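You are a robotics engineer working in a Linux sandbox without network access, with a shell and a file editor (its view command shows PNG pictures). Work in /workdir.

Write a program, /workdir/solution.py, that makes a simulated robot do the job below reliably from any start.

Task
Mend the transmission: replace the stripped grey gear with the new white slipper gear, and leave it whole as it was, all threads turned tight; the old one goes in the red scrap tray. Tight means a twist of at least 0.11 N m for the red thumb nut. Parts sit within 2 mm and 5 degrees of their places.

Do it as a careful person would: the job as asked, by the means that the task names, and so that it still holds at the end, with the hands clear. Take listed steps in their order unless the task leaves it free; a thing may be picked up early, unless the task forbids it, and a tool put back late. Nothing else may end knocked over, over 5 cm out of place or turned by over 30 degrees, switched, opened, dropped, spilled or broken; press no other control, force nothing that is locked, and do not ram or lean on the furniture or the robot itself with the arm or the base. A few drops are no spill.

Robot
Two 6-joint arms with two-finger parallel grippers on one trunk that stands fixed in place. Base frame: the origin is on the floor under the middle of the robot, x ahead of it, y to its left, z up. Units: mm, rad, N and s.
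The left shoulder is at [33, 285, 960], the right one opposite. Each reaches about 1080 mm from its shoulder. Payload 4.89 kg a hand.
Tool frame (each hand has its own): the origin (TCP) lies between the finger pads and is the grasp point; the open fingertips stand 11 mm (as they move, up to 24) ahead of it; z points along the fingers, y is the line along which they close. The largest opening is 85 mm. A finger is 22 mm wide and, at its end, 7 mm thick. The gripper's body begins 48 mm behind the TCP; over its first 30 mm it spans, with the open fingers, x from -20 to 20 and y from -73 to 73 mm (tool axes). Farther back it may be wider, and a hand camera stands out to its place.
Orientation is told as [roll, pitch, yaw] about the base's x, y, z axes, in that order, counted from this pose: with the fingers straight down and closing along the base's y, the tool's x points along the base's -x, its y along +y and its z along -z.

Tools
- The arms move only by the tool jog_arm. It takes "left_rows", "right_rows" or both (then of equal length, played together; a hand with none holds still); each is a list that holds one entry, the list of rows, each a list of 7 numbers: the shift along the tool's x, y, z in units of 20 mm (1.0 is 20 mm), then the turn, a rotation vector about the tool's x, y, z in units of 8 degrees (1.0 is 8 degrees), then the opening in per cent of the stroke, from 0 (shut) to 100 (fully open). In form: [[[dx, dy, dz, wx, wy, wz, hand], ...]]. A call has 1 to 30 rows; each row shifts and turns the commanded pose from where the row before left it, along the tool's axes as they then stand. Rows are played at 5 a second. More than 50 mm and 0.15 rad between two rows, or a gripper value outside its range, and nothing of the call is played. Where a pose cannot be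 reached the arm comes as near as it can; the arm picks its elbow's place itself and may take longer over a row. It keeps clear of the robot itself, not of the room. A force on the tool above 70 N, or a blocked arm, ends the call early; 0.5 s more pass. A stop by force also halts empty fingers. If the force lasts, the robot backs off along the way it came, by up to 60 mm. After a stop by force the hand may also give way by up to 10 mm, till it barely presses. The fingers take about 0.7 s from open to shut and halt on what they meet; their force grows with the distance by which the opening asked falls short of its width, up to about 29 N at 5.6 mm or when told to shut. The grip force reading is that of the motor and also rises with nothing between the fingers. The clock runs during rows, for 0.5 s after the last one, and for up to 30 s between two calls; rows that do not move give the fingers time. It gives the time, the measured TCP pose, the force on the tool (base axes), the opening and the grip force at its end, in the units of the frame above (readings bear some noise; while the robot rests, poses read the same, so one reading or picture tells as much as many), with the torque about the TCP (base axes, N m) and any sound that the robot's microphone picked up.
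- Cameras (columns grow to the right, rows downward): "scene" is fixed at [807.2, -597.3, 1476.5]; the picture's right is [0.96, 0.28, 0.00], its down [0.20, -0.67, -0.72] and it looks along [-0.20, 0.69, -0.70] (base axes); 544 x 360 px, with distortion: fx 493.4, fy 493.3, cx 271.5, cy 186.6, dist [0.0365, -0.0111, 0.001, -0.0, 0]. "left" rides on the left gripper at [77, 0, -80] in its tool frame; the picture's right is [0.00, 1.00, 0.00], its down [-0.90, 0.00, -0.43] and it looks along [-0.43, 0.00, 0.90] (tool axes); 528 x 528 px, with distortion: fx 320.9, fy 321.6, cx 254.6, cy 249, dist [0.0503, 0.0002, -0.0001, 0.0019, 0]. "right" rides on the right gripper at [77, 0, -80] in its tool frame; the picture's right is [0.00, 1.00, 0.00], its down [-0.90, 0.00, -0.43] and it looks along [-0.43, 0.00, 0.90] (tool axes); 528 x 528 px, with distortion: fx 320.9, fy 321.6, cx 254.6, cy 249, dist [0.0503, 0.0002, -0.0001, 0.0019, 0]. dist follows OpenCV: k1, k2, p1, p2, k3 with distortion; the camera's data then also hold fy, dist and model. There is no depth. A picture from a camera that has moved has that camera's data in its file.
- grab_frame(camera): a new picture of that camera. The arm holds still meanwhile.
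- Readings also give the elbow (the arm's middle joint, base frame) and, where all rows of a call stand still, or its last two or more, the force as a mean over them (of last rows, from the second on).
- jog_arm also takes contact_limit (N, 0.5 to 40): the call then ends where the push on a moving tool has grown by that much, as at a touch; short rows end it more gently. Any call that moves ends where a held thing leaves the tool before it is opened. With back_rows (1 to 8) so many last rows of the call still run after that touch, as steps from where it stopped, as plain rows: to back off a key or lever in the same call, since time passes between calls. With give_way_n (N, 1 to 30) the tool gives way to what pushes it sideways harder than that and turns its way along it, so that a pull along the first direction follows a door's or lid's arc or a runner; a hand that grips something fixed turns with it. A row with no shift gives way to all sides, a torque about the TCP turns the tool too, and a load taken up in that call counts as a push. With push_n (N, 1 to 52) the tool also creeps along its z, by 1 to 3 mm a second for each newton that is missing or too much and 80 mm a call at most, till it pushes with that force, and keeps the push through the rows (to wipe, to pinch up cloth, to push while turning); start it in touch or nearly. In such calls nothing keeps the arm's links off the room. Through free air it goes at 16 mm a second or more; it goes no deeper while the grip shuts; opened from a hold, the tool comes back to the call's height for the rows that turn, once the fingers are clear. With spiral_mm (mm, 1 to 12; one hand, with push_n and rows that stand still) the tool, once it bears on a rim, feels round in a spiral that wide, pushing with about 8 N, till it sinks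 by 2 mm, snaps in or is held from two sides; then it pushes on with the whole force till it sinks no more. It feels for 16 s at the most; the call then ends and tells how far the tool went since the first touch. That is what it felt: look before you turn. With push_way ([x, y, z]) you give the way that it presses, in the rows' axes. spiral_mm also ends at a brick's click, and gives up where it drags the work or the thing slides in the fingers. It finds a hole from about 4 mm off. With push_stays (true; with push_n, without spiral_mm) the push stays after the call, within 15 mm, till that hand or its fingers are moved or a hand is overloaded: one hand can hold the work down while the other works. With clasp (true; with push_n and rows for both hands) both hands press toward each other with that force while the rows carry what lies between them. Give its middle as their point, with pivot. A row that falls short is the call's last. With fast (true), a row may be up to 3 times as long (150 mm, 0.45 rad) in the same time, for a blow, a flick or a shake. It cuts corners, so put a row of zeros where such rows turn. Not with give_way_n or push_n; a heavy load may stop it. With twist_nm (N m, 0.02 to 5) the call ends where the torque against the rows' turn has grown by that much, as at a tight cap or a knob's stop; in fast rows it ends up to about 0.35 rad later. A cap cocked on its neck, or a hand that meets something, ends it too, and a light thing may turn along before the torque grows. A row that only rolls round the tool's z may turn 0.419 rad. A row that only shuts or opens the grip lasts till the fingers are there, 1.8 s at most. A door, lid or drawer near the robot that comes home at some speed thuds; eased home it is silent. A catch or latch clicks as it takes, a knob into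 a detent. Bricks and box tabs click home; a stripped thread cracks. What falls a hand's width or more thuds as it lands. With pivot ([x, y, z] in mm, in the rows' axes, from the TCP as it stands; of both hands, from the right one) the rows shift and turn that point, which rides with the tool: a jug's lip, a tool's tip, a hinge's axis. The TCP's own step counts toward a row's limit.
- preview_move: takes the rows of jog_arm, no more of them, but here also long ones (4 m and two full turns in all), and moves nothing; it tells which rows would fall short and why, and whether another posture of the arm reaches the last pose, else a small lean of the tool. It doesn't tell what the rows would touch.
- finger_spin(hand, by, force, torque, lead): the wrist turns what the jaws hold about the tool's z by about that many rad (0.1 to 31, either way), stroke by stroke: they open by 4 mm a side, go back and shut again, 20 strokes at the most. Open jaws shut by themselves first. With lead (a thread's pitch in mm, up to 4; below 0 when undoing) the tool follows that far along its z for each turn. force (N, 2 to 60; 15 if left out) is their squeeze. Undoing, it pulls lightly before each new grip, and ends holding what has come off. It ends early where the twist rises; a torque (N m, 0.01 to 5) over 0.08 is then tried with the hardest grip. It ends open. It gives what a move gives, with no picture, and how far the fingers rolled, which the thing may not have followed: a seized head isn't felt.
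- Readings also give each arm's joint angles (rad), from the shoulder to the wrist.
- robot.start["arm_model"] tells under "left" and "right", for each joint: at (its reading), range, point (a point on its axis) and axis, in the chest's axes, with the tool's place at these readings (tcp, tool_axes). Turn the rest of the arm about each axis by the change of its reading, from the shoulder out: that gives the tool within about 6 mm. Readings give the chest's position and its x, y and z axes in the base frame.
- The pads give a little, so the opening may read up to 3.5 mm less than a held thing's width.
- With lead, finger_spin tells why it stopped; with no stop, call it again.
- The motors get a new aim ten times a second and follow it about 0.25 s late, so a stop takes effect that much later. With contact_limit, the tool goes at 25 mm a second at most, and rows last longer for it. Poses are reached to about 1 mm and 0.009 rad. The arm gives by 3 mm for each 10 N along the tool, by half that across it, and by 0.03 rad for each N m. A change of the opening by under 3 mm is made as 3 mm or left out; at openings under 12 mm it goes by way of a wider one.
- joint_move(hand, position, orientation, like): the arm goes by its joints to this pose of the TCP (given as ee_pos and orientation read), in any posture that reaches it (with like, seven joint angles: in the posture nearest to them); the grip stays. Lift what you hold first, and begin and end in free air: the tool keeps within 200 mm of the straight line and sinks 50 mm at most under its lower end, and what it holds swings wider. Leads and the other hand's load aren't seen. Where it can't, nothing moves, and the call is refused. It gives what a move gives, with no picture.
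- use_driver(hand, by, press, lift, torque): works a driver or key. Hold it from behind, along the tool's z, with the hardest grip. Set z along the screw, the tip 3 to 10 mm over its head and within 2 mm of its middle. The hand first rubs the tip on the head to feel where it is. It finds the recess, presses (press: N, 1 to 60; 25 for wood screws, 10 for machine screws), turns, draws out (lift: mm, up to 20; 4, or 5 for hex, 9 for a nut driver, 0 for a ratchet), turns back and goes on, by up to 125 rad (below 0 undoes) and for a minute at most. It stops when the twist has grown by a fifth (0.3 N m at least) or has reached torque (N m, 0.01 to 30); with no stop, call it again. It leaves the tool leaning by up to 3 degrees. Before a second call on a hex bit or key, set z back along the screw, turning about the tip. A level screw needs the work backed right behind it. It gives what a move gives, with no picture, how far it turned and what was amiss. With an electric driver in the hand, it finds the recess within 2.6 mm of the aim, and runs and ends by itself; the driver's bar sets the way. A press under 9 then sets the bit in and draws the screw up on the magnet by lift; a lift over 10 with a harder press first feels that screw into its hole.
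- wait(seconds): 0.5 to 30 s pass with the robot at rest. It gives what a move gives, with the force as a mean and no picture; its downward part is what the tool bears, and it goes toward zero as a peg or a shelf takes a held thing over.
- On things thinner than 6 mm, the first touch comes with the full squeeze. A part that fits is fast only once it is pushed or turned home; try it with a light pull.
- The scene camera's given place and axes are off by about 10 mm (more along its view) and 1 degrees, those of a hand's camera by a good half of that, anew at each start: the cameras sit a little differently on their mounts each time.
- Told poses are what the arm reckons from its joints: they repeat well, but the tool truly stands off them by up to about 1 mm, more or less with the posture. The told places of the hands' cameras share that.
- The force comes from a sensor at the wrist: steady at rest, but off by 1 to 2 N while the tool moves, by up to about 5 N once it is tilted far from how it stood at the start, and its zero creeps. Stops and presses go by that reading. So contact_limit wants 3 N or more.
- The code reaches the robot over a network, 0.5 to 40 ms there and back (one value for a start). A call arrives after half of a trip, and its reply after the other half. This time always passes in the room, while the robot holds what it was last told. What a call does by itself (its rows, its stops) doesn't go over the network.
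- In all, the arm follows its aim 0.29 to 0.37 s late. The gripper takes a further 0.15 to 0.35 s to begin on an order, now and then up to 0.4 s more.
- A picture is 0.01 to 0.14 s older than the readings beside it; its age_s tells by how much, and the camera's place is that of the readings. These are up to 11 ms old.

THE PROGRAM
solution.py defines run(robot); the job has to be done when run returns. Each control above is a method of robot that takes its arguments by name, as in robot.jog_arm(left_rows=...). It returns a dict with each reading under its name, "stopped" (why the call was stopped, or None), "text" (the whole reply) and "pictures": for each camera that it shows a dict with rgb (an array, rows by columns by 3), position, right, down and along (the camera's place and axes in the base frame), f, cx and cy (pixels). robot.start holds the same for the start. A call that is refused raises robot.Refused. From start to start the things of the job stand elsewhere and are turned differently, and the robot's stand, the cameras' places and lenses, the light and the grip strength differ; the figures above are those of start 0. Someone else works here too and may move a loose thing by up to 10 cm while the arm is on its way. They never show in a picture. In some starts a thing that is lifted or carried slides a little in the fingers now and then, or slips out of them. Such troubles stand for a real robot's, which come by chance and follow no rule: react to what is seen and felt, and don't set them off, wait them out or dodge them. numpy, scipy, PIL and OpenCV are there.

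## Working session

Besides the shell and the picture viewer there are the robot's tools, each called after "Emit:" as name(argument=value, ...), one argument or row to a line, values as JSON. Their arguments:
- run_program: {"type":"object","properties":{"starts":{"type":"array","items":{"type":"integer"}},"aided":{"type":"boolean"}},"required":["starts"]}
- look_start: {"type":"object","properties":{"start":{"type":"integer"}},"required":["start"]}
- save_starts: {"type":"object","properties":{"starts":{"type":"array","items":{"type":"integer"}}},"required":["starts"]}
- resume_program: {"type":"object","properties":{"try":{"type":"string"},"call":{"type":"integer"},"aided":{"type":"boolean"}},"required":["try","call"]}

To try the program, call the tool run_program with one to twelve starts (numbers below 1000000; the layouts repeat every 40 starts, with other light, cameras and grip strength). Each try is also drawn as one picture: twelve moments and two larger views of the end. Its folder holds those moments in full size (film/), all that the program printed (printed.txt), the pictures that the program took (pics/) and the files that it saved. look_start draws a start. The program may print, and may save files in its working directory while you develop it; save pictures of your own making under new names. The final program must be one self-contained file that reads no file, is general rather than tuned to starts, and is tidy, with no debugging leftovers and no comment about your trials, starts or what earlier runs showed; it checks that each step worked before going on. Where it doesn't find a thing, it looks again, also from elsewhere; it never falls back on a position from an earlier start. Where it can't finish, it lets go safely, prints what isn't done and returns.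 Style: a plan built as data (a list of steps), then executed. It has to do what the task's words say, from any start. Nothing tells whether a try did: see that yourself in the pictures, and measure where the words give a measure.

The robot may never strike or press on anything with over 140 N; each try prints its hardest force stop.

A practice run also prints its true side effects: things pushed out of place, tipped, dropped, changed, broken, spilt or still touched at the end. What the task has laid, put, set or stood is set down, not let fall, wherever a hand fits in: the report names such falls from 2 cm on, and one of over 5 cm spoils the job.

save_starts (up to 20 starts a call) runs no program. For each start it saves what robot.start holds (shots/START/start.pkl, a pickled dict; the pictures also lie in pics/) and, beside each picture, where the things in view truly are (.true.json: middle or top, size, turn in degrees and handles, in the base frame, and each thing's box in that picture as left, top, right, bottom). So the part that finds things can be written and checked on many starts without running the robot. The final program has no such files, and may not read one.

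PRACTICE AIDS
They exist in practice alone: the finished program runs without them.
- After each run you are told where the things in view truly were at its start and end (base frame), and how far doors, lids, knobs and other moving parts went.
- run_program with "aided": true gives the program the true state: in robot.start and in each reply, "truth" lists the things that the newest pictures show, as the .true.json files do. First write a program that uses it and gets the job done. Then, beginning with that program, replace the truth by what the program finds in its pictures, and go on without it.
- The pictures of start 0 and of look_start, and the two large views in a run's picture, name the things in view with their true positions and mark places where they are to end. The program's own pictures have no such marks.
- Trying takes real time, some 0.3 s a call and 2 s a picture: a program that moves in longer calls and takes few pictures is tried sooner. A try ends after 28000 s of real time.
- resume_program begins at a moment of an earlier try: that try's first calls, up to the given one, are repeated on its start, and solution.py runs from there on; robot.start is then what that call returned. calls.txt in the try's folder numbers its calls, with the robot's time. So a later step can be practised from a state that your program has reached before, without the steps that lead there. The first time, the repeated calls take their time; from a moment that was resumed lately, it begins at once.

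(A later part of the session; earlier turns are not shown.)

```bash
cd /workdir; sed -n 1,420p dev/main.py
```

```text
"""Mends the transmission: swaps its stripped grey gear for the white one and closes it up again.

Lengths are in mm, angles in rad, forces in N and twists in N m, all in the robot's base frame.
"""
from collections import namedtuple

import cv2
import numpy as np
from scipy.optimize import least_squares
from scipy.spatial.transform import Rotation

BENCH = 750.0                   # height of the bench top
CARRY = BENCH + 92              # a carried part's underside clears the shaft at this height
TRAVEL = BENCH + 130            # the empty hand's TCP clears the whole transmission at this height
OVERVIEW = BENCH + 220          # TCP height for wide looks
OPEN = 85.0
THREAD = 6.0                    # the nut runs this far down the shaft, at 1 mm a turn
TIGHT = 0.11
TRAY_SIZE = (104, 84)
ATTEMPTS = 5

# A ring is a round edge across which a shade is higher (sign 1) or lower (-1) on the inside. Of an outline, only
# the half far from the camera or near to it shows. A look is a set of rings, the least likeness that counts as
# seen and, if given, the colour of the face at a radius and a height. Heights count from the part's underside.
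Ring = namedtuple("Ring", "shade radius height sign half", defaults=[0])
Look = namedtuple("Look", "rings least face", defaults=[None])
FAR, NEAR = 1, -1

# seat: height of its underside over the bench when fitted; width: where it is gripped; tips: height of the
# fingertips over its underside in that grip; loose, held, fitted: its looks on the bench, in the hand, on the shaft.
Part = namedtuple("Part", "name seat height radius width tips loose held fitted")

PAD = (Ring("blue", 11.9, 8, -1), Ring("blue", 7, 8, 1))
GREY_FACE = Look(PAD + (Ring("light", 11.9, 8, 1), Ring("light", 7, 8, -1)), 0.64)
WHITE_FACE = Look(PAD + (Ring("light", 11.9, 8, -1), Ring("light", 7, 8, 1)), 0.55)
COILS = (Ring("red", 6.6, 11.7, -1, FAR), Ring("red", 6.6, 0, -1, NEAR))
KNURL = (Ring("light", 2.8, 10.5, -1), Ring("red", 10.1, 10.5, 1, FAR), Ring("red", 10.1, 0, 1, NEAR))
DOME = (Ring("blue", 16.5, 48.5, 1), Ring("light", 16.5, 48.5, 1), Ring("blue", 31.75, 14, 1, NEAR))

OLD_GEAR = Part("grey gear", 44, 8, 27, 54, 1, GREY_FACE, GREY_FACE, GREY_FACE)
NEW_GEAR = Part("white gear", 44, 8, 27, 54, 1, WHITE_FACE, WHITE_FACE, WHITE_FACE)
PLATE = Part("pressure plate", 52, 10, 14, 16, 4.8,
             Look((Ring("light", 2.8, 9.5, -1), Ring("blue", 14.2, 3, 1), Ring("light", 13.9, 3, 1)), 0.68),
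             Look((Ring("light", 2.9, 10, -1), Ring("light", 7.9, 10, 1)), 0.55),
             Look((Ring("light", 13.9, 3, 1),), 0.25))
SPRING = Part("spring", 62, 12, 7, 13.7, 1.5,
              Look(COILS + (Ring("light", 3.2, 11.7, -1),), 0.7, ("green", 5, 11.7)),
              Look(COILS + (Ring("light", 3.4, 12, -1),), 0.55),
              Look(COILS + (Ring("red", 3.3, 11.7, 1),), 0.5, ("green", 5, 11.7)))
NUT = Part("thumb nut", 74, 11, 10.5, 20.5, 1.5,
           Look(KNURL, 0.7, ("red", 7, 10.5)), Look(KNURL, 0.55), Look((Ring("red", 10.1, 10.5, 1),), 0.5))
COVER = Part("cover", 39, 51, 32, 32.5, 34,
             Look(DOME + (Ring("blue", 31.75, 14, 1),), 0.44), Look(DOME, 0.25),
             Look((Ring("purple", 32, 6, -1), Ring("light", 16.5, 48.5, 1)), 0.22))
BARE_SHAFT = Look((Ring("purple", 14, 44, -1),), 0.75)
CLOSED_BOX = Look((Ring("red", 10.1, 84.5, 1), Ring("purple", 27.5, 52, -1)), 0.4)


class Setback(Exception):
    """Something did not work this time; the step may be tried again."""


# ---------------------------------------------------------------------------------------------------- pictures

class Shot:
    """A picture with its camera. A hand's camera is placed from the TCP by its mount: a shift and a turn."""

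    def __init__(self, picture, anchor=None, mount=None):
        self.told_axes = Rotation.from_matrix([picture["right"], picture["down"], picture["along"]]).as_matrix()
        self.anchor = np.array(picture["position"] if anchor is None else anchor, float)
        self.told_mount = np.r_[self.told_axes @ (picture["position"] - self.anchor), 0, 0, 0]
        self.focal = np.array([picture["f"], picture.get("fy", picture["f"])], float)
        self.middle = np.array([picture["cx"], picture["cy"]], float)
        self.dist = np.array(picture.get("dist", np.zeros(5)), float)
        self.place(self.told_mount if mount is None else mount)
        red, green, blue = cv2.split(cv2.GaussianBlur(np.array(picture["rgb"], np.float32), (0, 0), 0.7) + 12)
        self.shades = {"light": np.log(red + green + blue), "red": np.log(red / green),
                       "blue": np.log(blue / red), "purple": np.log(blue / green)}
        brown = (red > 1.02 * green) & (red < 1.55 * green) & (green > 1.05 * blue) & (green < 1.75 * blue)
        usual = np.median(self.shades["blue"][brown]) if brown.any() else 0
        self.masks = {"wood": brown & (red > 50) & (self.shades["blue"] < usual + 0.25),
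                      "purple": (blue > 1.4 * green) & (red > 1.1 * green) & (blue > 0.9 * red) & (blue > 60),
                      "red": (red > 1.6 * green) & (red > 1.5 * blue) & (green < 1.3 * blue),
                      "green": (green > 1.15 * red) & (green > 1.1 * blue)}

    def place(self, mount):
        self.position = self.anchor + self.told_axes.T @ mount[:3]
        self.axes = Rotation.from_rotvec(mount[3:]).as_matrix() @ self.told_axes

    def project(self, points):
        q = (points - self.position) @ self.axes.T
        depth = np.maximum(q[..., 2], 1.0)
        x, y = np.clip(q[..., 0] / depth, -2, 2), np.clip(q[..., 1] / depth, -2, 2)
        k1, k2, p1, p2, k3 = self.dist
        r = x * x + y * y
        scale = 1 + r * (k1 + r * (k2 + r * k3))
        bent = np.stack([x * scale + 2 * p1 * x * y + p2 * (r + 2 * x * x),
                         y * scale + 2 * p2 * x * y + p1 * (r + 2 * y * y)], -1)
        return bent * self.focal + self.middle

    def on_plane(self, pixels, z):
        """Where the rays through these pixels meet the level plane at height z."""
        flat = ((np.array(pixels, float) - self.middle) / self.focal).reshape(-1, 1, 2)
        flat = cv2.undistortPoints(flat, np.eye(3), self.dist).reshape(-1, 2)
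        rays = np.c_[flat, np.ones(len(flat))] @ self.axes
        return self.position + rays * ((z - self.position[2]) / np.minimum(rays[:, 2], -1e-3))[:, None]

    def sample(self, image, grid):
        """The image's values at a grid of points in the room (0 outside the picture)."""
        pixels = self.project(grid).astype(np.float32)
        return cv2.remap(np.asarray(image, np.float32), pixels[..., 0], pixels[..., 1], cv2.INTER_LINEAR)


def heading(angle):
    return np.array([np.cos(angle), np.sin(angle)])


def distance(a, b):
    return np.linalg.norm(np.asarray(a)[..., :2] - np.asarray(b)[..., :2], axis=-1)


def level_grid(centre, cells, cell, z):
    """A level square of points, so many cells to each side of the centre."""
    steps = np.arange(-cells, cells + 1) * cell
    x, y = np.meshgrid(centre[0] + steps, centre[1] + steps, indexing="ij")
    return np.dstack([x, y, np.full(x.shape, float(z))])


def middle_of_peak(places, score, share):
    weight = np.maximum(score - share * score.max(), 0).ravel() + 1e-9
    return weight @ places.reshape(len(weight), -1)[:, :2] / weight.sum()


def likeness(shot, look, centre, z, cells, cell, width):
    """For each place of a grid, how well the look's rings would lie on edges in the picture (1 at best)."""
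    places = level_grid(centre, cells, cell, z)[..., :2]
    sight = (places - shot.position[:2]).astype(np.float32)
    size, ways = len(places), [heading(angle) for angle in np.arange(32) * np.pi / 16]

    def reader(image, radius, height):
        border = int(radius / cell) + 1
        flat = shot.sample(image, level_grid(centre, cells + border, cell, z + height))

        def at(offset):
            i, j = border + np.rint(offset / cell).astype(int)
            return flat[i:i + size, j:j + size]
        return at

    score = np.zeros((size, size), np.float32)
    for ring in look.rings:
        shade = reader(shot.shades[ring.shade], ring.radius + width, ring.height)
        for way in ways:
            step = ring.sign * (shade((ring.radius - width) * way) - shade((ring.radius + width) * way))
            step /= np.sqrt(step * step + 0.015)
            score += 2 * step * (ring.half * (sight @ way) > 0) if ring.half else step
    if look.face:
        colour, radius, height = look.face
        face = reader(shot.masks[colour], radius, height)
        score *= sum(face(radius * way) for way in ways) > 0.3 * len(ways)
    return places, score / (len(ways) * len(look.rings))


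def find_round(shot, look, centre, z, span, shun=()):
    """The middle of the thing with this look and its underside at z, within span of the centre; or None."""
    pixel = np.linalg.norm(shot.position - [*centre[:2], z]) / shot.focal[0]
    if span > 2.5:
        cell = float(np.clip(pixel, 1.0, 1.5))
        places, score = likeness(shot, look, centre, z, int(span / cell) + 1, cell, 1.3 * cell)
        for middle, radius in shun:
            score[distance(places, middle) < radius] = -1
        centre = places.reshape(-1, 2)[score.argmax()]
    places, score = likeness(shot, look, centre, z, int(min(span, 2.5) / 0.2), 0.2, min(1.5 * pixel, 2.0))
    return middle_of_peak(places, score, 0.85) if score.max() >= look.least else None


def find_motor_plate(shot):
    """The middle of the transmission's purple plate, or None."""
    mask = cv2.morphologyEx(shot.masks["purple"].astype(np.uint8), cv2.MORPH_OPEN, np.ones((3, 3)))
    count, labels = cv2.connectedComponents(cv2.dilate(mask, np.ones((5, 5))))
    found = []
    for label in range(1, count):
        rows, columns = np.nonzero((labels == label) & (mask > 0))
        points = shot.on_plane(np.c_[columns, rows], BENCH + COVER.seat)[:, :2].astype(np.float32)
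        area = cv2.contourArea(cv2.convexHull(points))
        if 1200 < area < 24000:
            found.append((area, cv2.minAreaRect(points)[0]))
    return np.array(max(found)[1]) if found else None


def find_tray(shot, centre, span):
    """The middle of the scrap tray and the heading of its long sides, even if half of it is hidden; or None."""
    cell, fits = 2.0, []
    evidence = shot.masks["red"].astype(np.float32) - shot.masks["wood"]
    square = level_grid((0, 0), int((span + 60) / cell), cell, 0)
    angles = np.radians(np.arange(0, 180, 4))
    for angle in angles:
        grid = square @ Rotation.from_euler("z", -angle).as_matrix() + [*centre[:2], BENCH + 13]
        score = cv2.blur(shot.sample(evidence, grid), tuple(int(side / cell) + 3 for side in TRAY_SIZE[::-1]))
        fits.append((score.max(), middle_of_peak(grid, score, 0.98)))
    scores = np.array([fit[0] for fit in fits])
    if scores.max() < 0.25:
        return None
    doubled = middle_of_peak(heading(2 * angles).T, scores, 0.97)
    return fits[scores.argmax()][1], np.arctan2(doubled[1], doubled[0]) / 2


def summit(score):
    """The place of a map's highest value, to a fraction of a cell, and that value (-1 if on the border)."""
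    i, j = np.unravel_index(np.argmax(score), score.shape)
    if not (0 < i < score.shape[0] - 1 and 0 < j < score.shape[1] - 1):
        return np.array([i, j], float), -1.0
    around = score[i - 1:i + 2, j - 1:j + 2].astype(float)
    slope = np.array([around[2, 1] - around[0, 1], around[1, 2] - around[1, 0]]) / 2
    cross = (around[2, 2] + around[0, 0] - around[0, 2] - around[2, 0]) / 4
    curve = np.array([[around[2, 1] + around[0, 1] - 2 * around[1, 1], cross],
                      [cross, around[1, 2] + around[1, 0] - 2 * around[1, 1]]])
    return np.array([i, j]) - np.clip(np.linalg.pinv(curve) @ slope, -1, 1), float(score[i, j])


def grain_matches(shots, centre, search):
    """For each two pictures, the pairs of pixels that show the same bit of the bench's grain."""
    cell, size = 0.8, 16
    grid = level_grid(centre, 280, cell, BENCH)
    grain, usable = [], []
    for shot in shots:
        flat = shot.sample(shot.shades["light"], grid)
        grain.append(cv2.GaussianBlur(flat, (0, 0), 0.8) - cv2.GaussianBlur(flat, (0, 0), 5))
        near = distance(grid, shot.position) < 1.3 * (shot.position[2] - BENCH)
        usable.append(cv2.blur(shot.sample(shot.masks["wood"], grid) * near, (2 * size + 12,) * 2) > 0.95)
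    span = size + search
    spots = [(i, j) for i in range(span, len(grid) - span, 24) for j in range(span, len(grid) - span, 24)]
    matches = []
    for a in range(len(shots)):
        for b in range(a):
            pairs = []
            for i, j in spots:
                if usable[a][i, j] and usable[b][i, j]:
                    peak, best = summit(cv2.matchTemplate(grain[b][i - span:i + span + 1, j - span:j + span + 1],
                                                          grain[a][i - size:i + size + 1, j - size:j + size + 1],
                                                          cv2.TM_CCOEFF_NORMED))
                    if best > 0.5:
                        pairs.append([grid[i, j], grid[i, j] + [*((peak - search) * cell), 0]])
            if pairs:
                pairs = np.array(pairs)
                matches.append((shots[a], shots[b], shots[a].project(pairs[:, 0]), shots[b].project(pairs[:, 1])))
    return matches


def fit_mount(shots, centre):
    """The camera's mount that makes the bench's grain agree between the pictures; None if none does."""
    told = shots[0].told_mount
    spread = np.array([6.0] * 3 + [0.012] * 3)

    def misfit(trial, matches):
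        for shot in shots:
            shot.place(trial)
        gaps = [(a.on_plane(p, BENCH) - b.on_plane(q, BENCH))[:, :2].ravel() for a, b, p, q in matches]
        return np.concatenate(gaps + [0.1 * (trial - told) / spread])

    mount = told
    for search, tolerance in ((36, 1.0), (5, 0.2), (3, 0.15)):
        matches = grain_matches(shots, centre, search)
        if sum(len(match[2]) for match in matches) < 60:
            return None
        mount = least_squares(misfit, mount, args=(matches,), loss="cauchy", f_scale=tolerance, x_scale=spread).x
        rest = np.median(np.abs(misfit(mount, matches)))
    return mount if rest < 0.35 and np.all(np.abs(mount - told) < 5 * spread) else None


class BenchMap:
    """Where the bench has been seen to be bare."""
    CELLS, CELL = 220, 2.0

    def __init__(self, centre):
        self.grid = level_grid(centre, self.CELLS, self.CELL, BENCH)
        self.bare = np.zeros(self.grid.shape[:2], bool)
        self.blocked = distance(self.grid, centre) < 45

    def add(self, shot):
        """Adds what the camera of an open hand sees, leaving out where the fingers are in its picture."""
        aside, down = np.moveaxis((shot.project(self.grid) - shot.middle) / shot.focal, -1, 0)
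        clear = (down < 0.1) | (down < 0.6) & (np.abs(aside) < 0.25)
        steep = distance(self.grid, shot.position) < 1.2 * (shot.position[2] - BENCH)
        self.bare |= clear & steep & (cv2.blur(shot.sample(shot.masks["wood"], self.grid), (5, 5)) > 0.7)

    def add_motor_plate(self, shot):
        purple = shot.sample(shot.masks["purple"], self.grid + [0, 0, COVER.seat])
        self.blocked |= cv2.blur(purple, (3, 3)) > 0.9

    def disc(self, centre, radius):
        return distance(self.grid, centre) < radius

    def room(self, discs):
        """For each cell, the way to the nearest thing, counting these discs as things."""
        free = self.bare & ~self.blocked
        for centre, radius in discs:
            free &= ~self.disc(centre, radius)
        return self.CELL * cv2.distanceTransform(np.pad(free, 1).astype(np.uint8), cv2.DIST_L2, 5)[1:-1, 1:-1]

    def cell_of(self, point):
        return tuple(np.clip(np.rint((point - self.grid[0, 0, :2]) / self.CELL).astype(int), 0, 2 * self.CELLS))


# -------------------------------------------------------------------------------------------------------- arms

def tool_axes(yaw, pitch=0.0):
    """Fingers down, turned about the vertical by yaw and then leant about their closing line by pitch."""
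    return Rotation.from_euler("ZY", [yaw, pitch]).as_matrix() @ np.diag([-1.0, 1.0, -1.0])


def grip_height(part, underside):
    """The TCP's height when it grips the part; the fingertips stand farther ahead the more they are shut."""
    return underside + part.tips + np.interp(part.width, [21, 30, 42.5, 54.4], [24, 23.5, 22, 19.8])


class Arm:
    """One arm, moved in the base frame. It keeps track of the commanded pose, which jog_arm's rows start from."""

    def __init__(self, robot, side):
        self.robot, self.side = robot, side
        model = robot.start["arm_model"][side]
        self.base = np.add(model["point"][0][:2], robot.start["chest position"][:2])
        self.wrist_sign = np.sign(model["axis"][-1][2])
        self.mount, self.sightings = None, []
        self.opening, self.pitch, self.heard = OPEN, 0.0, ""
        self.read(robot.start)
        self.aim_where_it_is()

    def read(self, reply):
        def reading(name):
            return np.array(reply[f"{self.side}_{name}"], float)

        self.position, self.joints = reading("ee_pos"), reading("joint angles")
        self.axes = Rotation.from_euler("xyz", reading("orientation")).as_matrix() @ tool_axes(0)
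        self.lift, self.twist = reading("ft_force")[2], reading("wrist_torque")[2]
        self.gap, self.squeeze = float(reading("finger_gap")), float(reading("finger_force"))
        self.heard += "".join(line for line in reply["text"].splitlines() if line.startswith("heard"))

    def aim_where_it_is(self):
        self.aim, self.aim_axes = self.position.copy(), self.axes.copy()
        rough = self.wrist_sign * (self.joints[-1] - self.joints[0])
        exact = np.arctan2(-self.axes[0, 1], self.axes[1, 1])
        self.yaw = rough + (exact - rough + np.pi) % (2 * np.pi) - np.pi

    @property
    def shaft(self):
        """The shaft's place as this arm has seen it."""
        return np.mean(self.sightings, axis=0)

    def yaw_range(self):
        middle = self.yaw - self.wrist_sign * self.joints[-1]
        return middle - 2.85, middle + 2.85

    def margin(self, places, z):
        """How far these places lie inside the reach of the upright hand at this height."""
        return np.hypot(np.sqrt(815.0 ** 2 - (z - 718.0) ** 2) + 100, 133) - distance(places, self.base)

    def within(self, place, z, spare=10):
        """The point at this height that is nearest to the place and can be reached."""
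        inward = (self.base - place[:2]) / distance(self.base, place)
        return [*(place[:2] + inward * max(0, spare - self.margin(place, z))), z]

    def holds(self, part):
        return abs(self.gap - part.width) < 4 and self.squeeze > 10

    def move(self, *legs, **options):
        """Goes along straight legs; False if it was stopped on the way.

        A leg may give: to, z or dz, yaw, pitch, gap (mm), step (mm a row) and rest (still rows at its end).
        """
        rows, point, axes, yaw, pitch = [], self.aim, self.aim_axes, self.yaw, self.pitch
        upright_only = True
        for leg in legs:
            self.opening = leg.get("gap", self.opening)
            hand = min(100.0, 100 * self.opening / OPEN)
            goal = np.r_[leg.get("to", []), point[len(leg.get("to", [])):]]
            goal[2] = leg.get("z", goal[2]) + leg.get("dz", 0)
            start, shift = point, goal - point
            turn = np.array([leg.get("yaw", yaw) - yaw, leg.get("pitch", pitch) - pitch])
            rolls = not shift.any() and not turn[1] and not pitch and np.allclose(axes, tool_axes(yaw), atol=1e-9)
            upright_only &= not shift[:2].any() and not turn.any()
            count = int(np.ceil(max(np.linalg.norm(shift) / leg.get("step", 45),
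                                    np.linalg.norm(turn) / (0.41 if rolls else 0.13), 1e-9)))
            for share in np.arange(1, count + 1) / count:
                new_point, new_axes = start + share * shift, tool_axes(*([yaw, pitch] + share * turn))
                rotation = Rotation.from_matrix(axes.T @ new_axes).as_rotvec() / np.radians(8)
                rows.append(np.r_[axes.T @ (new_point - point) / 20, rotation, hand].round(7).tolist())
                point, axes = new_point, new_axes
            rows += [[0] * 6 + [hand]] * leg.get("rest", 0)
            yaw, pitch = yaw + turn[0], pitch + turn[1]
        for first in range(0, len(rows), 30):
            reply = self.robot.jog_arm(**{f"{self.side}_rows": [rows[first:first + 30]]}, **options)
            self.read(reply)
            if reply["stopped"]:
                if upright_only and "lies on the row's line" in reply["text"]:
                    self.aim, self.aim_axes = np.array([*point[:2], self.position[2]]), axes
                else:
                    self.aim_where_it_is()
                return False
        self.aim, self.aim_axes, self.yaw, self.pitch = point, axes, yaw, pitch
        return True

    def go(self, *legs, **options):
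        """A move that has to get through."""
        if not self.move(*legs, **options):
            raise Setback("a move was stopped on its way")

    def centre_on(self, place):
        """Brings the measured TCP over the place; small steps alone would vanish in the arm's play."""
        for _ in range(3):
            error = place - self.position[:2]
            if np.linalg.norm(error) < 0.35:
                return
            self.go(dict(dz=4), dict(to=self.aim[:2] + np.clip(error, -8, 8), dz=-4))

    def feel_round(self, push):
        """Presses down and feels for the hole in a spiral."""
        still = [0] * 6 + [100 * self.opening / OPEN]
        self.read(self.robot.jog_arm(**{f"{self.side}_rows": [[still, still]]}, push_n=push, spiral_mm=4))
        self.aim_where_it_is()
```

```bash
cd /workdir; sed -n 420,950p dev/main.py
```

```text
        self.aim_where_it_is()

    def look(self):
        return Shot(self.robot.grab_frame(camera=self.side)["pictures"][self.side], self.position, self.mount)


# ----------------------------------------------------------------------------------------------------- the job

class Job:
    """What is known of the work, and the steps of the plan. Each step first looks how things stand."""

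    def __init__(self, robot):
        self.robot = robot
        self.arms = [Arm(robot, side) for side in ("left", "right")]
        self.arm = self.shaft = self.map = self.tray = self.held = None
        self.places = {}            # where the loose parts were last seen
        self.nut_rise = 0.0         # how far the nut stands over its seat

    # Choosing and preparing an arm

    def stand_aside(self, arm):
        arm.go(dict(z=max(arm.aim[2], OVERVIEW - 40)), dict(yaw=0),
               dict(to=[arm.base[0] + 390, np.sign(arm.base[1]) * 450, BENCH + 330], rest=1))

    def use(self, *points):
        """Takes an arm that reaches the shaft and these points (x, y, z), with its camera calibrated."""
        def margin(arm):
            return min(arm.margin(point, point[2]) for point in (*points, [*self.shaft, CARRY + 30]))

        if self.arm is None or margin(self.arm) < 20:
            best = max(self.arms, key=margin)
            if best is not self.arm:
                self.stand_aside(next(arm for arm in self.arms if arm is not best))
                self.arm = best
                best.go(dict(to=best.within(self.shaft, OVERVIEW), yaw=0, gap=OPEN, rest=1))
        if self.arm.mount is None:
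            self.calibrate()
        if not self.arm.sightings:
            self.inspect_shaft()
        return self.arm

    def calibrate(self):
        """Looks at the transmission from several sides; that gives the camera's mount and the free bench."""
        arm, shots = self.arm, []
        views = [(0, OVERVIEW, 0), (70, OVERVIEW, 1.6), (0, TRAVEL, 1.6),
                 (-70, OVERVIEW, -1.6), (0, TRAVEL, -1.6), (0, TRAVEL, 0)]
        for aside, z, yaw in views:
            arm.go(dict(to=arm.within(self.shaft + [-abs(aside) / 2, aside], z), yaw=yaw, gap=OPEN, rest=1))
            shots.append(arm.look())
            if self.map is None and z == OVERVIEW:
                self.shaft = first_found(find_round(shots[-1], CLOSED_BOX, self.shaft, BENCH, 80), self.shaft)
        mount = fit_mount(shots, self.shaft)
        if mount is None:
            raise Setback("the hand's camera could not be calibrated")
        if self.map is None:
            seen = [find_round(shot, CLOSED_BOX, self.shaft, BENCH, 60) for shot in shots]
            seen = [place for place in seen if place is not None]
            if len(seen) < 2:
                raise Setback("the transmission is not to be seen")
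            self.shaft = np.median(seen, axis=0)
            self.map = BenchMap(self.shaft)
        arm.mount = mount
        for shot in shots:
            self.map.add(shot)
            self.map.add_motor_plate(shot)

    # Finding things

    def scene(self):
        return Shot(self.robot.grab_frame(camera="scene")["pictures"]["scene"])

    def rise(self):
        self.arm.go(dict(z=max(self.arm.aim[2], TRAVEL), step=25))

    def hover(self, place, z, yaw=0.0):
        """Takes the empty hand over a place and looks."""
        arm = self.arm
        point = arm.within(place, z)
        if arm.aim[2] < TRAVEL and distance(arm.aim, place) > 5:
            self.rise()
        if abs(arm.yaw - yaw) > 0.5 and distance(arm.aim, place) < 5 or abs(arm.yaw) > 2.2:
            arm.go(dict(yaw=yaw))
        arm.go(dict(to=point[:2], z=max(z, arm.aim[2]), yaw=yaw, gap=OPEN), dict(z=z, rest=1))
        shot = arm.look()
        self.map.add(shot)
        return shot

    def wide_looks(self, place):
        """Pictures from ever wider around a place, each with the middle and the span of what it shows."""
        for z, yaw in ((TRAVEL, 1.6), (OVERVIEW, 1.6), (OVERVIEW, -1.6)):
            yield self.hover(place, z, yaw), place, 200
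        self.stand_aside(self.arm)
        yield self.scene(), self.shaft, 400
        for angle in np.arange(6) * np.pi / 3:
            yield self.hover(self.shaft + 200 * heading(angle), OVERVIEW), self.shaft + 200 * heading(angle), 220

    def inspect_shaft(self):
        """The topmost part on the shaft (None if it is bare); also notes exactly where the shaft is."""
        arm = self.arm
        for yaw in (0.0, 1.2, -1.2):
            shot = self.hover(arm.shaft if arm.sightings else self.shaft, TRAVEL - 10, yaw)
            looks = [(part, part.fitted, part.seat + self.nut_rise * (part is NUT))
                     for part in (NUT, SPRING, OLD_GEAR, NEW_GEAR)]
            for part, look, seat in looks + [(None, BARE_SHAFT, 0), (PLATE, PLATE.fitted, PLATE.seat)]:
                place = find_round(shot, look, self.shaft, BENCH + seat, 4)
                if place is None:
                    continue
                if part is NUT and find_round(shot, COVER.fitted, place, BENCH + COVER.seat, 0.6) is not None:
                    part = COVER
                if not arm.sightings or part in (None, COVER, OLD_GEAR, NEW_GEAR):
                    arm.sightings += [place] * (3 if part is None else 1)
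                return part
        raise Setback("what is on the shaft cannot be made out")

    def other_things(self, part):
        """Discs that the other loose parts and the tray take up."""
        discs = [(place, other.radius) for other, place in self.places.items() if other is not part]
        return discs + [(self.tray[0], 56)] * (self.tray is not None and part is not OLD_GEAR)

    def see(self, part, shot, centre, span):
        """Looks for a loose part in a picture and notes its place."""
        shun = [(place, 0.8 * radius) for place, radius in self.other_things(part)] + [(self.shaft, 25)]
        place = find_round(shot, part.loose, centre, BENCH, span, shun)
        if place is not None:
            self.places[part] = place
        return place is not None

    def seek(self, part):
        for shot, centre, span in self.wide_looks(self.places.get(part, self.shaft)):
            if self.see(part, shot, centre, span):
                return
        raise Setback(f"the {part.name} is not to be seen")

    def seek_tray(self):
        for shot, centre, span in self.wide_looks(self.shaft):
            self.tray = find_tray(shot, centre, span)
            if self.tray:
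                return
        raise Setback("the scrap tray is not to be seen")

    def free_spot(self, part):
        """A bare place near the transmission, well within reach and with room for the fingers."""
        grid = self.map.grid
        room = self.map.room([(place, radius + 10) for place, radius in self.other_things(part)]) - part.radius
        way, margin = distance(grid, self.shaft), self.arm.margin(grid, TRAVEL)
        worth = 8 * np.minimum(room, 45) - way + 0.5 * np.minimum(margin, 120)
        worth[(room < 12) | (way < 115) | (margin < 25)] = -np.inf
        if np.isinf(worth.max()):
            raise Setback(f"there is no free place for the {part.name}")
        return grid.reshape(-1, 3)[worth.argmax(), :2]

    def grip_yaw(self, part, place, choices=np.arange(-11, 12) * 0.2):
        """The turn of the hand that keeps fingers, body and camera best clear of the things around."""
        room = self.map.room(self.other_things(part))
        tall = [(self.shaft, 45)] + [(at, 25) for other, at in self.places.items() if other is COVER is not part]

        def worth(yaw):
            ahead, across = -heading(yaw), heading(yaw + np.pi / 2)
            fingers = min(room[self.map.cell_of(place + side * (part.width / 2 + 14) * across + edge * ahead)]
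                          for side in (-1, 1) for edge in (-8, 8))
            body = min(distance(place + offset, at) - radius for at, radius in tall
                       for offset in (55 * across, -55 * across, 45 * ahead, 85 * ahead))
            return 3 * min(fingers, 16) + min(body, 35) - 3 * abs(yaw)

        return max(choices, key=worth)

    # Handling parts

    def carry(self, *legs, **options):
        """Moves with the held part and checks that it is still there; False if the move was stopped."""
        part, arm = self.held, self.arm
        done = arm.move(*legs, **options)
        self.places[part] = arm.position[:2]
        if not arm.holds(part):
            self.held = None
            raise Setback(f"the {part.name} slipped out")
        if not done and not options:
            raise Setback("a move was stopped on its way")
        return done

    def reach_for(self, part, place, underside):
        """Lowers the fingers round a part."""
        arm, z = self.arm, grip_height(part, underside)
        arm.go(dict(to=place, gap=part.width + 14))
        arm.centre_on(place)
        if not arm.move(dict(z=z, step=5), contact_limit=5) and arm.position[2] > z + 2:
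            raise Setback(f"the fingers met something on their way to the {part.name}")

    def grip(self, part):
        self.arm.go(dict(gap=0))
        if not self.arm.holds(part):
            raise Setback(f"the fingers missed the {part.name}")

    def lift(self, part):
        """Lifts the gripped part to the carrying height, gently at first."""
        self.held = part
        self.carry(dict(dz=6, step=2), dict(z=grip_height(part, CARRY), step=12))

    def let_go(self, part, wider=14):
        self.held = None
        self.arm.go(dict(gap=part.width + wider), dict(dz=max(35, part.height), step=15))

    def lift_off(self, part):
        """Takes the topmost part off the shaft."""
        self.reach_for(part, self.arm.shaft, BENCH + part.seat + self.nut_rise * (part is NUT))
        if part is NUT:
            self.unscrew()
        else:
            self.grip(part)
        self.lift(part)

    def pick_up(self, part):
        """Takes a part from the bench, looking again on the way in case it has been moved."""
        z = grip_height(part, BENCH)
        for _ in range(8):
            expected = self.places[part]
            arm = self.use([*expected, z + 40])
            if not self.see(part, self.hover(expected, TRAVEL, self.grip_yaw(part, expected)), expected, 140):
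                self.seek(part)
                continue
            place = self.places[part]
            if distance(place, expected) > 8:
                continue
            if arm.margin(place, z + 40) < 2:
                raise Setback(f"the {part.name} is out of reach")
            self.map.bare |= self.map.disc(place, part.radius + 8)
            arm.go(dict(to=arm.within(place, z + 65, 2), yaw=self.grip_yaw(part, place), gap=part.width + 14))
            arm.go(dict(to=place, z=z + part.height - part.tips + 14, step=5, rest=1), contact_limit=7)
            if self.see(part, arm.look(), place, 100) and distance(self.places[part], place) < 3:
                self.reach_for(part, self.places[part], BENCH)
                self.grip(part)
                self.lift(part)
                return
        raise Setback(f"the {part.name} does not stay where it is seen")

    def set_down(self, part, floor, wider=14):
        """Lowers the held part until it touches the floor, and lets go."""
        arm, z = self.arm, grip_height(part, floor)
        self.carry(dict(z=z + 28, step=25))
        self.carry(dict(z=z + 8, step=5), dict(z=z - 6, step=2.5), contact_limit=3.5)
        if arm.position[2] > z + 6:
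            self.map.blocked |= self.map.disc(arm.position, part.radius + 10)
            raise Setback(f"something is in the way under the {part.name}")
        self.let_go(part, wider)

    def park(self):
        """Stands the held part on a free bit of the bench."""
        part, arm = self.held, self.arm
        spot = self.free_spot(part)
        yaw = self.grip_yaw(part, spot)
        if abs(arm.yaw) > 2.2:
            self.carry(dict(yaw=yaw))
        self.carry(dict(to=spot, yaw=yaw))
        self.set_down(part, BENCH)
        if not self.see(part, self.hover(spot, arm.aim[2], yaw), spot, 15):
            self.seek(part)

    def line_up(self, part, yaw=0.0):
        """Brings the held part's bore over the shaft; gives how far it sits off the TCP, along the tool's x."""
        arm = self.arm
        self.carry(dict(to=arm.shaft, yaw=0))
        self.carry(dict(yaw=yaw, rest=1))
        underside = arm.position[2] - grip_height(part, 0)
        seen = find_round(arm.look(), part.held, arm.position[:2], underside, 6)
        if seen is None and part is not COVER:
            raise Setback(f"the {part.name} sits askew in the fingers")
        offset = 0.0 if seen is None else (seen - arm.position[:2]) @ arm.axes[:2, 0]
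        arm.centre_on(arm.shaft + offset * heading(yaw))
        return offset

    def lower_onto_shaft(self, part, rise, slack):
        """Lowers the held part until it rests so far over its seat, feeling for the shaft if it lands on it."""
        arm, z = self.arm, grip_height(part, BENCH + part.seat) + rise
        self.carry(dict(z=z - 3, step=3), contact_limit=6)
        if arm.position[2] > z + slack:
            arm.feel_round(8)
            self.carry(dict(z=z - 3, step=3), contact_limit=6)
        if arm.position[2] > z + 4:
            raise Setback(f"the {part.name} does not go down to its seat")

    # The nut

    def nut_is_fast(self, idle):
        """Pulls lightly on the gripped nut; idle is the force that the hand reads when it is free."""
        for _ in range(2):
            self.arm.go(dict(dz=2.5, rest=2))
            if self.arm.lift < idle - 2.8:
                return True
        return False

    def regrip_nut(self, yaw):
        """Lets the nut go, winds the wrist to this yaw and grips again; gives the twist read meanwhile."""
        arm, z = self.arm, grip_height(NUT, BENCH + NUT.seat + self.nut_rise)
        arm.go(dict(z=z), dict(gap=NUT.width + 11), dict(to=arm.shaft), dict(yaw=yaw, rest=1))
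        idle = arm.twist
        self.grip(NUT)
        return idle

    def turn_nut(self, start, end, **options):
        """One stroke of the wrist, following the thread; False if it was stopped."""
        arm = self.arm
        self.regrip_nut(start)
        done = arm.move(dict(yaw=(start + end) / 2), dict(dz=(end - start) / (2 * np.pi)), dict(yaw=end), **options)
        self.nut_rise = np.clip(self.nut_rise + (arm.yaw - start) / (2 * np.pi), 0, THREAD)
        return done

    def unscrew(self):
        """Undoes the nut and ends gripping it."""
        low, high = self.arm.yaw_range()
        idle = self.arm.lift
        for _ in range(12):
            self.turn_nut(low, high)
            if self.nut_rise > THREAD / 2 and not self.nut_is_fast(idle):
                self.nut_rise = THREAD
                return
        raise Setback("the thumb nut does not come off")

    def start_thread(self):
        """Sets the held nut on the shaft and turns it, about its own axis, until the thread has it."""
        arm = self.arm
        self.carry(dict(to=arm.shaft, yaw=0))
        high = arm.yaw_range()[1]
        offset = self.line_up(NUT, high)
        idle = arm.lift
        self.lower_onto_shaft(NUT, THREAD, 1.3)
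        axis, z = arm.aim[:2] - offset * heading(arm.yaw), arm.position[2]
        for end in (high - 3.0, high - 5.6):
            yaws = np.linspace(arm.yaw, end, 25)[1:]
            self.carry(dict(z=z - 2), *[dict(to=axis + offset * heading(yaw), yaw=yaw) for yaw in yaws], dict(z=z))
            if self.nut_is_fast(idle):
                self.held, self.nut_rise = None, THREAD - 0.5
                return
        raise Setback("the thumb nut does not catch the thread")

    def strain_nut(self):
        """Turns the nut on in small steps until the pads slip; gives the twist that it was seen to bear."""
        arm = self.arm
        idle = self.regrip_nut(arm.yaw_range()[1])
        twists = []
        for _ in range(20):
            arm.go(dict(yaw=arm.yaw - 0.12, rest=2))
            twists.append(arm.twist - idle)
        return sorted(twists)[-2]

    # The steps of the plan

    def survey(self):
        """Finds the transmission, the scrap tray and the new gear."""
        if self.map is None:
            self.shaft = self.find_transmission()
        self.use()
        shots = [self.hover(self.shaft, OVERVIEW), self.scene()]
        self.tray = first_found(*(find_tray(shot, self.shaft, 300) for shot in shots))
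        if self.tray is None:
            self.seek_tray()
        if not any(self.see(NEW_GEAR, shot, self.shaft, 350) for shot in shots):
            self.seek(NEW_GEAR)

    def find_transmission(self):
        def pictures():
            yield from (Shot(picture) for picture in self.robot.start["pictures"].values())
            for arm in self.arms:
                self.stand_aside(arm)
            yield self.scene()
            for arm in self.arms:
                for angle in (-0.6, 0.0, 0.6):
                    arm.go(dict(to=[*(arm.base + 700 * heading(angle)), BENCH + 330], rest=1))
                    yield arm.look()
                self.stand_aside(arm)

        self.arm = None
        for shot in pictures():
            place = find_motor_plate(shot)
            if place is not None:
                return place
        raise Setback("the transmission is not to be seen")

    def take_off(self, part):
        """Takes a part off the shaft and stands it on the bench."""
        self.use()
        if self.inspect_shaft() is part:
            self.lift_off(part)
            self.park()
        elif not self.see(part, self.hover(self.places.get(part, self.shaft), OVERVIEW), self.arm.aim, 200):
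            self.seek(part)

    def scrap(self, part):
        """Takes the old gear off the shaft and lays it in the tray."""
        arm = self.use([*self.tray[0], CARRY + 25])
        self.tray = first_found(find_tray(self.hover(self.tray[0], TRAVEL + 30), self.tray[0], 130))
        if self.tray is None:
            self.seek_tray()
        if self.inspect_shaft() is part:
            self.lift_off(part)
        else:
            self.pick_up(part)
        for _ in range(4):
            middle, angle = self.tray
            choices = [yaw for yaw in angle + np.pi * np.array([-1.5, -0.5, 0.5, 1.5]) if abs(yaw) < 2.2]
            self.carry(dict(to=arm.within(middle, arm.aim[2], 2), yaw=self.grip_yaw(part, middle, choices), rest=1))
            seen = find_tray(arm.look(), middle, 130)
            if seen is None:
                break
            if distance(seen[0], middle) < 8 and distance(arm.position, middle) < 8:
                self.set_down(part, BENCH + 5, wider=8)
                place = find_round(self.hover(middle, TRAVEL - 30, arm.yaw), part.loose, middle, BENCH + 4, 25)
                if place is None:
                    raise Setback(f"the {part.name} is not to be seen in the tray")
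                return
            self.tray = seen
        raise Setback("the scrap tray is not where it was seen")

    def fit(self, part):
        """Puts a part from the bench onto the shaft."""
        if self.is_back_on(part):
            return
        self.pick_up(part)
        self.line_up(part)
        self.lower_onto_shaft(part, 0, 4)
        self.let_go(part, 12)
        self.confirm(part)

    def screw_on(self, part):
        """Starts the nut on its thread, runs it down and tightens it."""
        if not self.is_back_on(part):
            self.pick_up(part)
            self.start_thread()
        else:
            self.reach_for(part, self.arm.shaft, BENCH + part.seat + self.nut_rise)
        low, high = self.arm.yaw_range()
        borne = 0.0
        for stroke in range(14):
            if self.turn_nut(high, low, twist_nm=0.08) and stroke < 8 or self.nut_rise > 1.5:
                continue
            borne = self.strain_nut()
            if borne > 1.2 * TIGHT:
                break
        if borne < TIGHT:
            raise Setback(f"the {part.name} bears only {borne:.2f} N m")
        self.nut_rise = 0.0
        self.let_go(part)
        self.confirm(part)

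    def snap_on(self, part):
        """Sets the cover over the gear and presses it home with the shut fingers."""
        if not self.is_back_on(part):
            self.pick_up(part)
            self.line_up(part)
            self.lower_onto_shaft(part, 1.5, 4)
            self.let_go(part)
        arm, top = self.arm, BENCH + part.seat + part.height + 24
        arm.go(dict(z=top + 10, step=15), dict(to=arm.shaft, gap=0))
        arm.heard = ""
        arm.move(dict(z=top - 20, step=1.5), contact_limit=32)
        snapped = "snap" in arm.heard
        arm.go(dict(z=top + 15, step=10))
        if not snapped:
            self.lift_off(part)
            raise Setback(f"the {part.name} did not snap home")
        self.confirm(part)

    def is_back_on(self, part):
        """Whether a part whose fitting was broken off has ended on the shaft all the same."""
        near = distance(self.places.get(part, self.shaft), self.shaft) < 40
        return near and self.use() and self.inspect_shaft() is part

    def confirm(self, part):
        if self.inspect_shaft() is not part:
            raise Setback(f"the {part.name} is not to be seen on the shaft")
        self.places.pop(part, None)

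    def withdraw(self):
        """Takes the hand clear of the work."""
        if self.arm:
            self.rise()
            self.arm.go(dict(to=self.arm.within(self.arm.aim, OVERVIEW), gap=OPEN))

    def recover(self):
        """After a setback: stands a held part on the bench, or lets go of what is fast, and lifts the hand."""
        arm = self.arm
        if self.held:
            self.carry(dict(z=grip_height(self.held, CARRY), step=8))
            self.park()
        elif arm:
            arm.move(dict(gap=min(OPEN, arm.gap + 12) if arm.opening == 0 else arm.opening))
            self.rise()


def first_found(*results):
    return next((result for result in results if result is not None), None)


Step = namedtuple("Step", "words action parts")
PLAN = [
    Step("find the transmission, the scrap tray and the white gear", Job.survey, ()),
    Step("take off the cover", Job.take_off, (COVER,)),
    Step("unscrew the thumb nut", Job.take_off, (NUT,)),
    Step("take off the spring", Job.take_off, (SPRING,)),
    Step("take off the pressure plate", Job.take_off, (PLATE,)),
    Step("lay the grey gear in the scrap tray", Job.scrap, (OLD_GEAR,)),
    Step("fit the white gear", Job.fit, (NEW_GEAR,)),
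    Step("put back the pressure plate", Job.fit, (PLATE,)),
    Step("put back the spring", Job.fit, (SPRING,)),
    Step("screw the thumb nut on tight", Job.screw_on, (NUT,)),
    Step("snap the cover back on", Job.snap_on, (COVER,)),
    Step("take the hands clear", Job.withdraw, ()),
]


def succeeds(robot, attempts, action, *arguments, between=None):
    """Tries an action up to so many times, telling what went wrong each time."""
    for _ in range(attempts):
        try:
            action(*arguments)
            return True
        except (Setback, robot.Refused) as trouble:
            print(f"Setback: {trouble}")
            if between:
                between()
    return False


def run(robot):
    job = Job(robot)
    for number, step in enumerate(PLAN):
        if not succeeds(robot, ATTEMPTS, step.action, job, *step.parts,
                        between=lambda: succeeds(robot, 3, job.recover)):
            succeeds(robot, 1, job.withdraw)
            print("Not done: " + "; ".join(left.words for left in PLAN[number:-1]))
            return
    print("The transmission is mended.")
```

```bash
cd /workdir; cat dev/wrap.py; cat dev/pm.py dev/tl.py; ls runs/014_start40 | head -80
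```

```text
# ======== development logging ========
import pickle as _pk, sys as _sys, time as _time, traceback as _tb
np.set_printoptions(precision=1,suppress=True,linewidth=250)
_LOG=open('log.txt','w'); _ST=dict(clock=0,n=0,truth={},calls=0)
_NAMES={'clear gear cover':'cover','red thumb nut':'nut','green slipper spring':'spring','silver pressure plate':'plate','stripped grey gear':'old','white slipper gear':'new','red scrap tray':'tray'}
def _log(*a): print('[%5.1f #%d]'%(_ST['clock'],_ST['calls']),*a,file=_LOG,flush=True)
def _where():
    f=_sys._getframe(2); out=[]
    while f:
        n=f.f_code.co_name
        if n not in('move','go','run','_run','succeeds','<lambda>','<module>','call','carry','<genexpr>','<listcomp>') and f.f_code.co_filename==_where.__code__.co_filename: out.append(n)
        f=f.f_back
    return '>'.join(out[::-1])
def _truth(d):
    for t in d.get('truth',[]):
        k=_NAMES.get(t['name'])
        if k and 'centre' in t:
            new=(tuple(t['centre']),t.get('tilt')); old=_ST['truth'].get(k); _ST['truth'][k]=new
            if old is None or np.abs(np.subtract(old[0],new[0])).max()>1.5 or abs((old[1] or 0)-(new[1] or 0))>1: _log('      TRUE',k,t['centre'],'yaw',t.get('yaw'),'tilt',t.get('tilt'))
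class _Proxy:
    def __init__(s,r): s._r=r; s.start=r.start; s.Refused=r.Refused; _truth(r.start)
    def __getattr__(s,name):
        def call(**k):
            _ST['calls']+=1; d=getattr(s._r,name)(**k)
            if name=='grab_frame':
                _ST['n']+=1; cam=k['camera']; job=_ST.get('job'); a=job and next((a for a in job.arms if a.side==cam),None); _truth(d); w=_where()
                _pk.dump(dict(pic=d['pictures'][cam],p=a and a.position,R=a and a.axes,mount=a and a.mount,gap=a and a.gap,truth=dict(_ST['truth']),side=cam,where=w),open('s%03d_%s.pkl'%(_ST['n'],w.replace('>','-')),'wb')); _log('  pic',_ST['n'],w)
            else:
                side='left' if 'left_rows' in k or k.get('hand')=='left' else 'right'; _ST['clock']=d['clock']; g=lambda n:np.array(d[side+'_'+n])
                said=' '.join(l for l in d['text'].split('\n') if not l.startswith(('left_','right_','chest','clock','right joints','left joints')))
                said=said.replace("the force on the tool changed by as much as was asked; the commanded pose now lies on the row's line, as far along as the tool got",'TOUCH')
                _log(side[0],_where(),g('ee_pos'),'yaw %.2f'%g('orientation')[2],'gap',g('finger_gap'),'sq',g('finger_force'),'f',g('ft_force'),'tw',g('wrist_torque')[2],said)
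            return d
        return call
_likeness=likeness
def likeness(*a):
    p,s=_likeness(*a); _ST['score']=s.max(); return p,s
_find_round=find_round
def find_round(shot,look,centre,z,span,shun=()):
    r=_find_round(shot,look,centre,z,span,shun)
    name=next((p.name+'.'+k for p in(OLD_GEAR,NEW_GEAR,PLATE,SPRING,NUT,COVER) for k in('loose','held','fitted') if getattr(p,k) is look),'bare' if look is BARE_SHAFT else 'box')
    _log('      find',name,r,'score %.2f/%.2f'%(_ST['score'],look.least),'span',span); return r
_find_tray=find_tray
def find_tray(*a):
    r=_find_tray(*a); _log('      tray',r and (r[0],round(np.degrees(r[1])))); return r
_fit_mount=fit_mount
def fit_mount(shots,c):
    r=_fit_mount(shots,c); _log('      mount',None if r is None else (r-shots[0].told_mount)*[1,1,1,1e3,1e3,1e3]); return r
_init=Job.__init__
def _newinit(s,r): _init(s,r); _ST['job']=s
Job.__init__=_newinit
_sinit=Setback.__init__
def _setb(s,*a): _sinit(s,*a); _log('SETBACK',*a)
Setback.__init__=_setb
_strain=Job.strain_nut
def _st(s): r=_strain(s); _log('BORNE %.3f'%r); return r
Job.strain_nut=_st
_run=run
def run(robot):
    t=_time.time()
    try: _run(_Proxy(robot))
    except Exception: _log('CRASH',_tb.format_exc()); print('CRASH')
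    _log('END real %.0f s'%(_time.time()-t))
    j=_ST['job']
    if j.map is not None: cv2.imwrite('map.png',np.dstack([j.map.bare*200,j.map.bare*200,j.map.blocked*255]).astype(np.uint8))
import sys,cv2,numpy as np,pickle,glob
def sheet(ims,cols,out,sc=1.0,labels=None):
    r=[]
    for i,im in enumerate(ims):
        im=np.ascontiguousarray(im)
        if im.ndim==2: im=np.dstack([im]*3)
        im=im.astype(np.uint8)
        if sc!=1: im=cv2.resize(im,None,fx=sc,fy=sc,interpolation=cv2.INTER_CUBIC if sc>1 else cv2.INTER_AREA)
        if r and im.shape!=r[0].shape: im=cv2.resize(im,r[0].shape[1::-1])
        if labels: cv2.putText(im,labels[i],(3,13),0,0.42,(255,255,0),1)
        r.append(im)
    while len(r)%cols: r.append(np.zeros_like(r[0]))
    cv2.imwrite(out,np.vstack([np.hstack(r[i:i+cols]) for i in range(0,len(r),cols)])[...,::-1])
if __name__=='__main__':
    out,cols,sc,crop=sys.argv[1],int(sys.argv[2]),float(sys.argv[3]),sys.argv[4]
    ims=[];lab=[]
    for f in sys.argv[5:]:
        im=pickle.load(open(f,'rb'))['pic']['rgb']
        if crop!='-': x0,y0,x1,y1=map(int,crop.split(',')); im=im[y0:y1,x0:x1]
        ims.append(im); p=f.split('/'); lab.append(p[-2].split('start')[-1]+' '+p[-1][1:-4])
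    sheet(ims,cols,out,sc,lab)
import pickle,glob,os,numpy as np,time
np.set_printoptions(precision=2,suppress=True,linewidth=200)
def load(run,pat='*'):
    out=[]
    for f in sorted(glob.glob(f'{run}/s[0-9][0-9][0-9]_{pat}.pkl')):
        d=pickle.load(open(f,'rb')); d['name']=os.path.basename(f)[5:-4]; d['file']=f; out.append(d)
    return out
calls.txt
film
film.png
log.txt
map.png
pics
printed.txt
s001_survey-use-calibrate-look.pkl
s002_survey-use-calibrate-look.pkl
s003_survey-use-calibrate-look.pkl
s004_survey-use-calibrate-look.pkl
s005_survey-use-calibrate-look.pkl
s006_survey-use-calibrate-look.pkl
s007_survey-use-inspect_shaft-hover-look.pkl
s008_survey-hover-look.pkl
s009_survey-scene.pkl
s010_take_off-inspect_shaft-hover-look.pkl
s011_take_off-park-hover-look.pkl
s012_take_off-inspect_shaft-hover-look.pkl
s013_take_off-park-hover-look.pkl
s014_take_off-inspect_shaft-hover-look.pkl
s015_take_off-park-hover-look.pkl
s016_take_off-inspect_shaft-hover-look.pkl
s017_take_off-park-hover-look.pkl
s018_scrap-hover-look.pkl
s019_scrap-inspect_shaft-hover-look.pkl
s020_scrap-look.pkl
s021_scrap-hover-look.pkl
s022_fit-pick_up-hover-look.pkl
s023_fit-pick_up-look.pkl
s024_fit-line_up-look.pkl
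s025_fit-confirm-inspect_shaft-hover-look.pkl
s026_fit-pick_up-hover-look.pkl
s027_fit-pick_up-look.pkl
s028_fit-line_up-look.pkl
s029_fit-confirm-inspect_shaft-hover-look.pkl
s030_fit-pick_up-hover-look.pkl
s031_fit-pick_up-look.pkl
s032_fit-line_up-look.pkl
s033_fit-confirm-inspect_shaft-hover-look.pkl
s034_screw_on-pick_up-hover-look.pkl
s035_screw_on-pick_up-look.pkl
s036_screw_on-start_thread-line_up-look.pkl
s037_screw_on-confirm-inspect_shaft-hover-look.pkl
s038_snap_on-pick_up-hover-look.pkl
s039_snap_on-pick_up-look.pkl
s040_snap_on-pick_up-hover-look.pkl
s041_snap_on-pick_up-look.pkl
s042_snap_on-line_up-look.pkl
s043_snap_on-confirm-inspect_shaft-hover-look.pkl
solution.py
```

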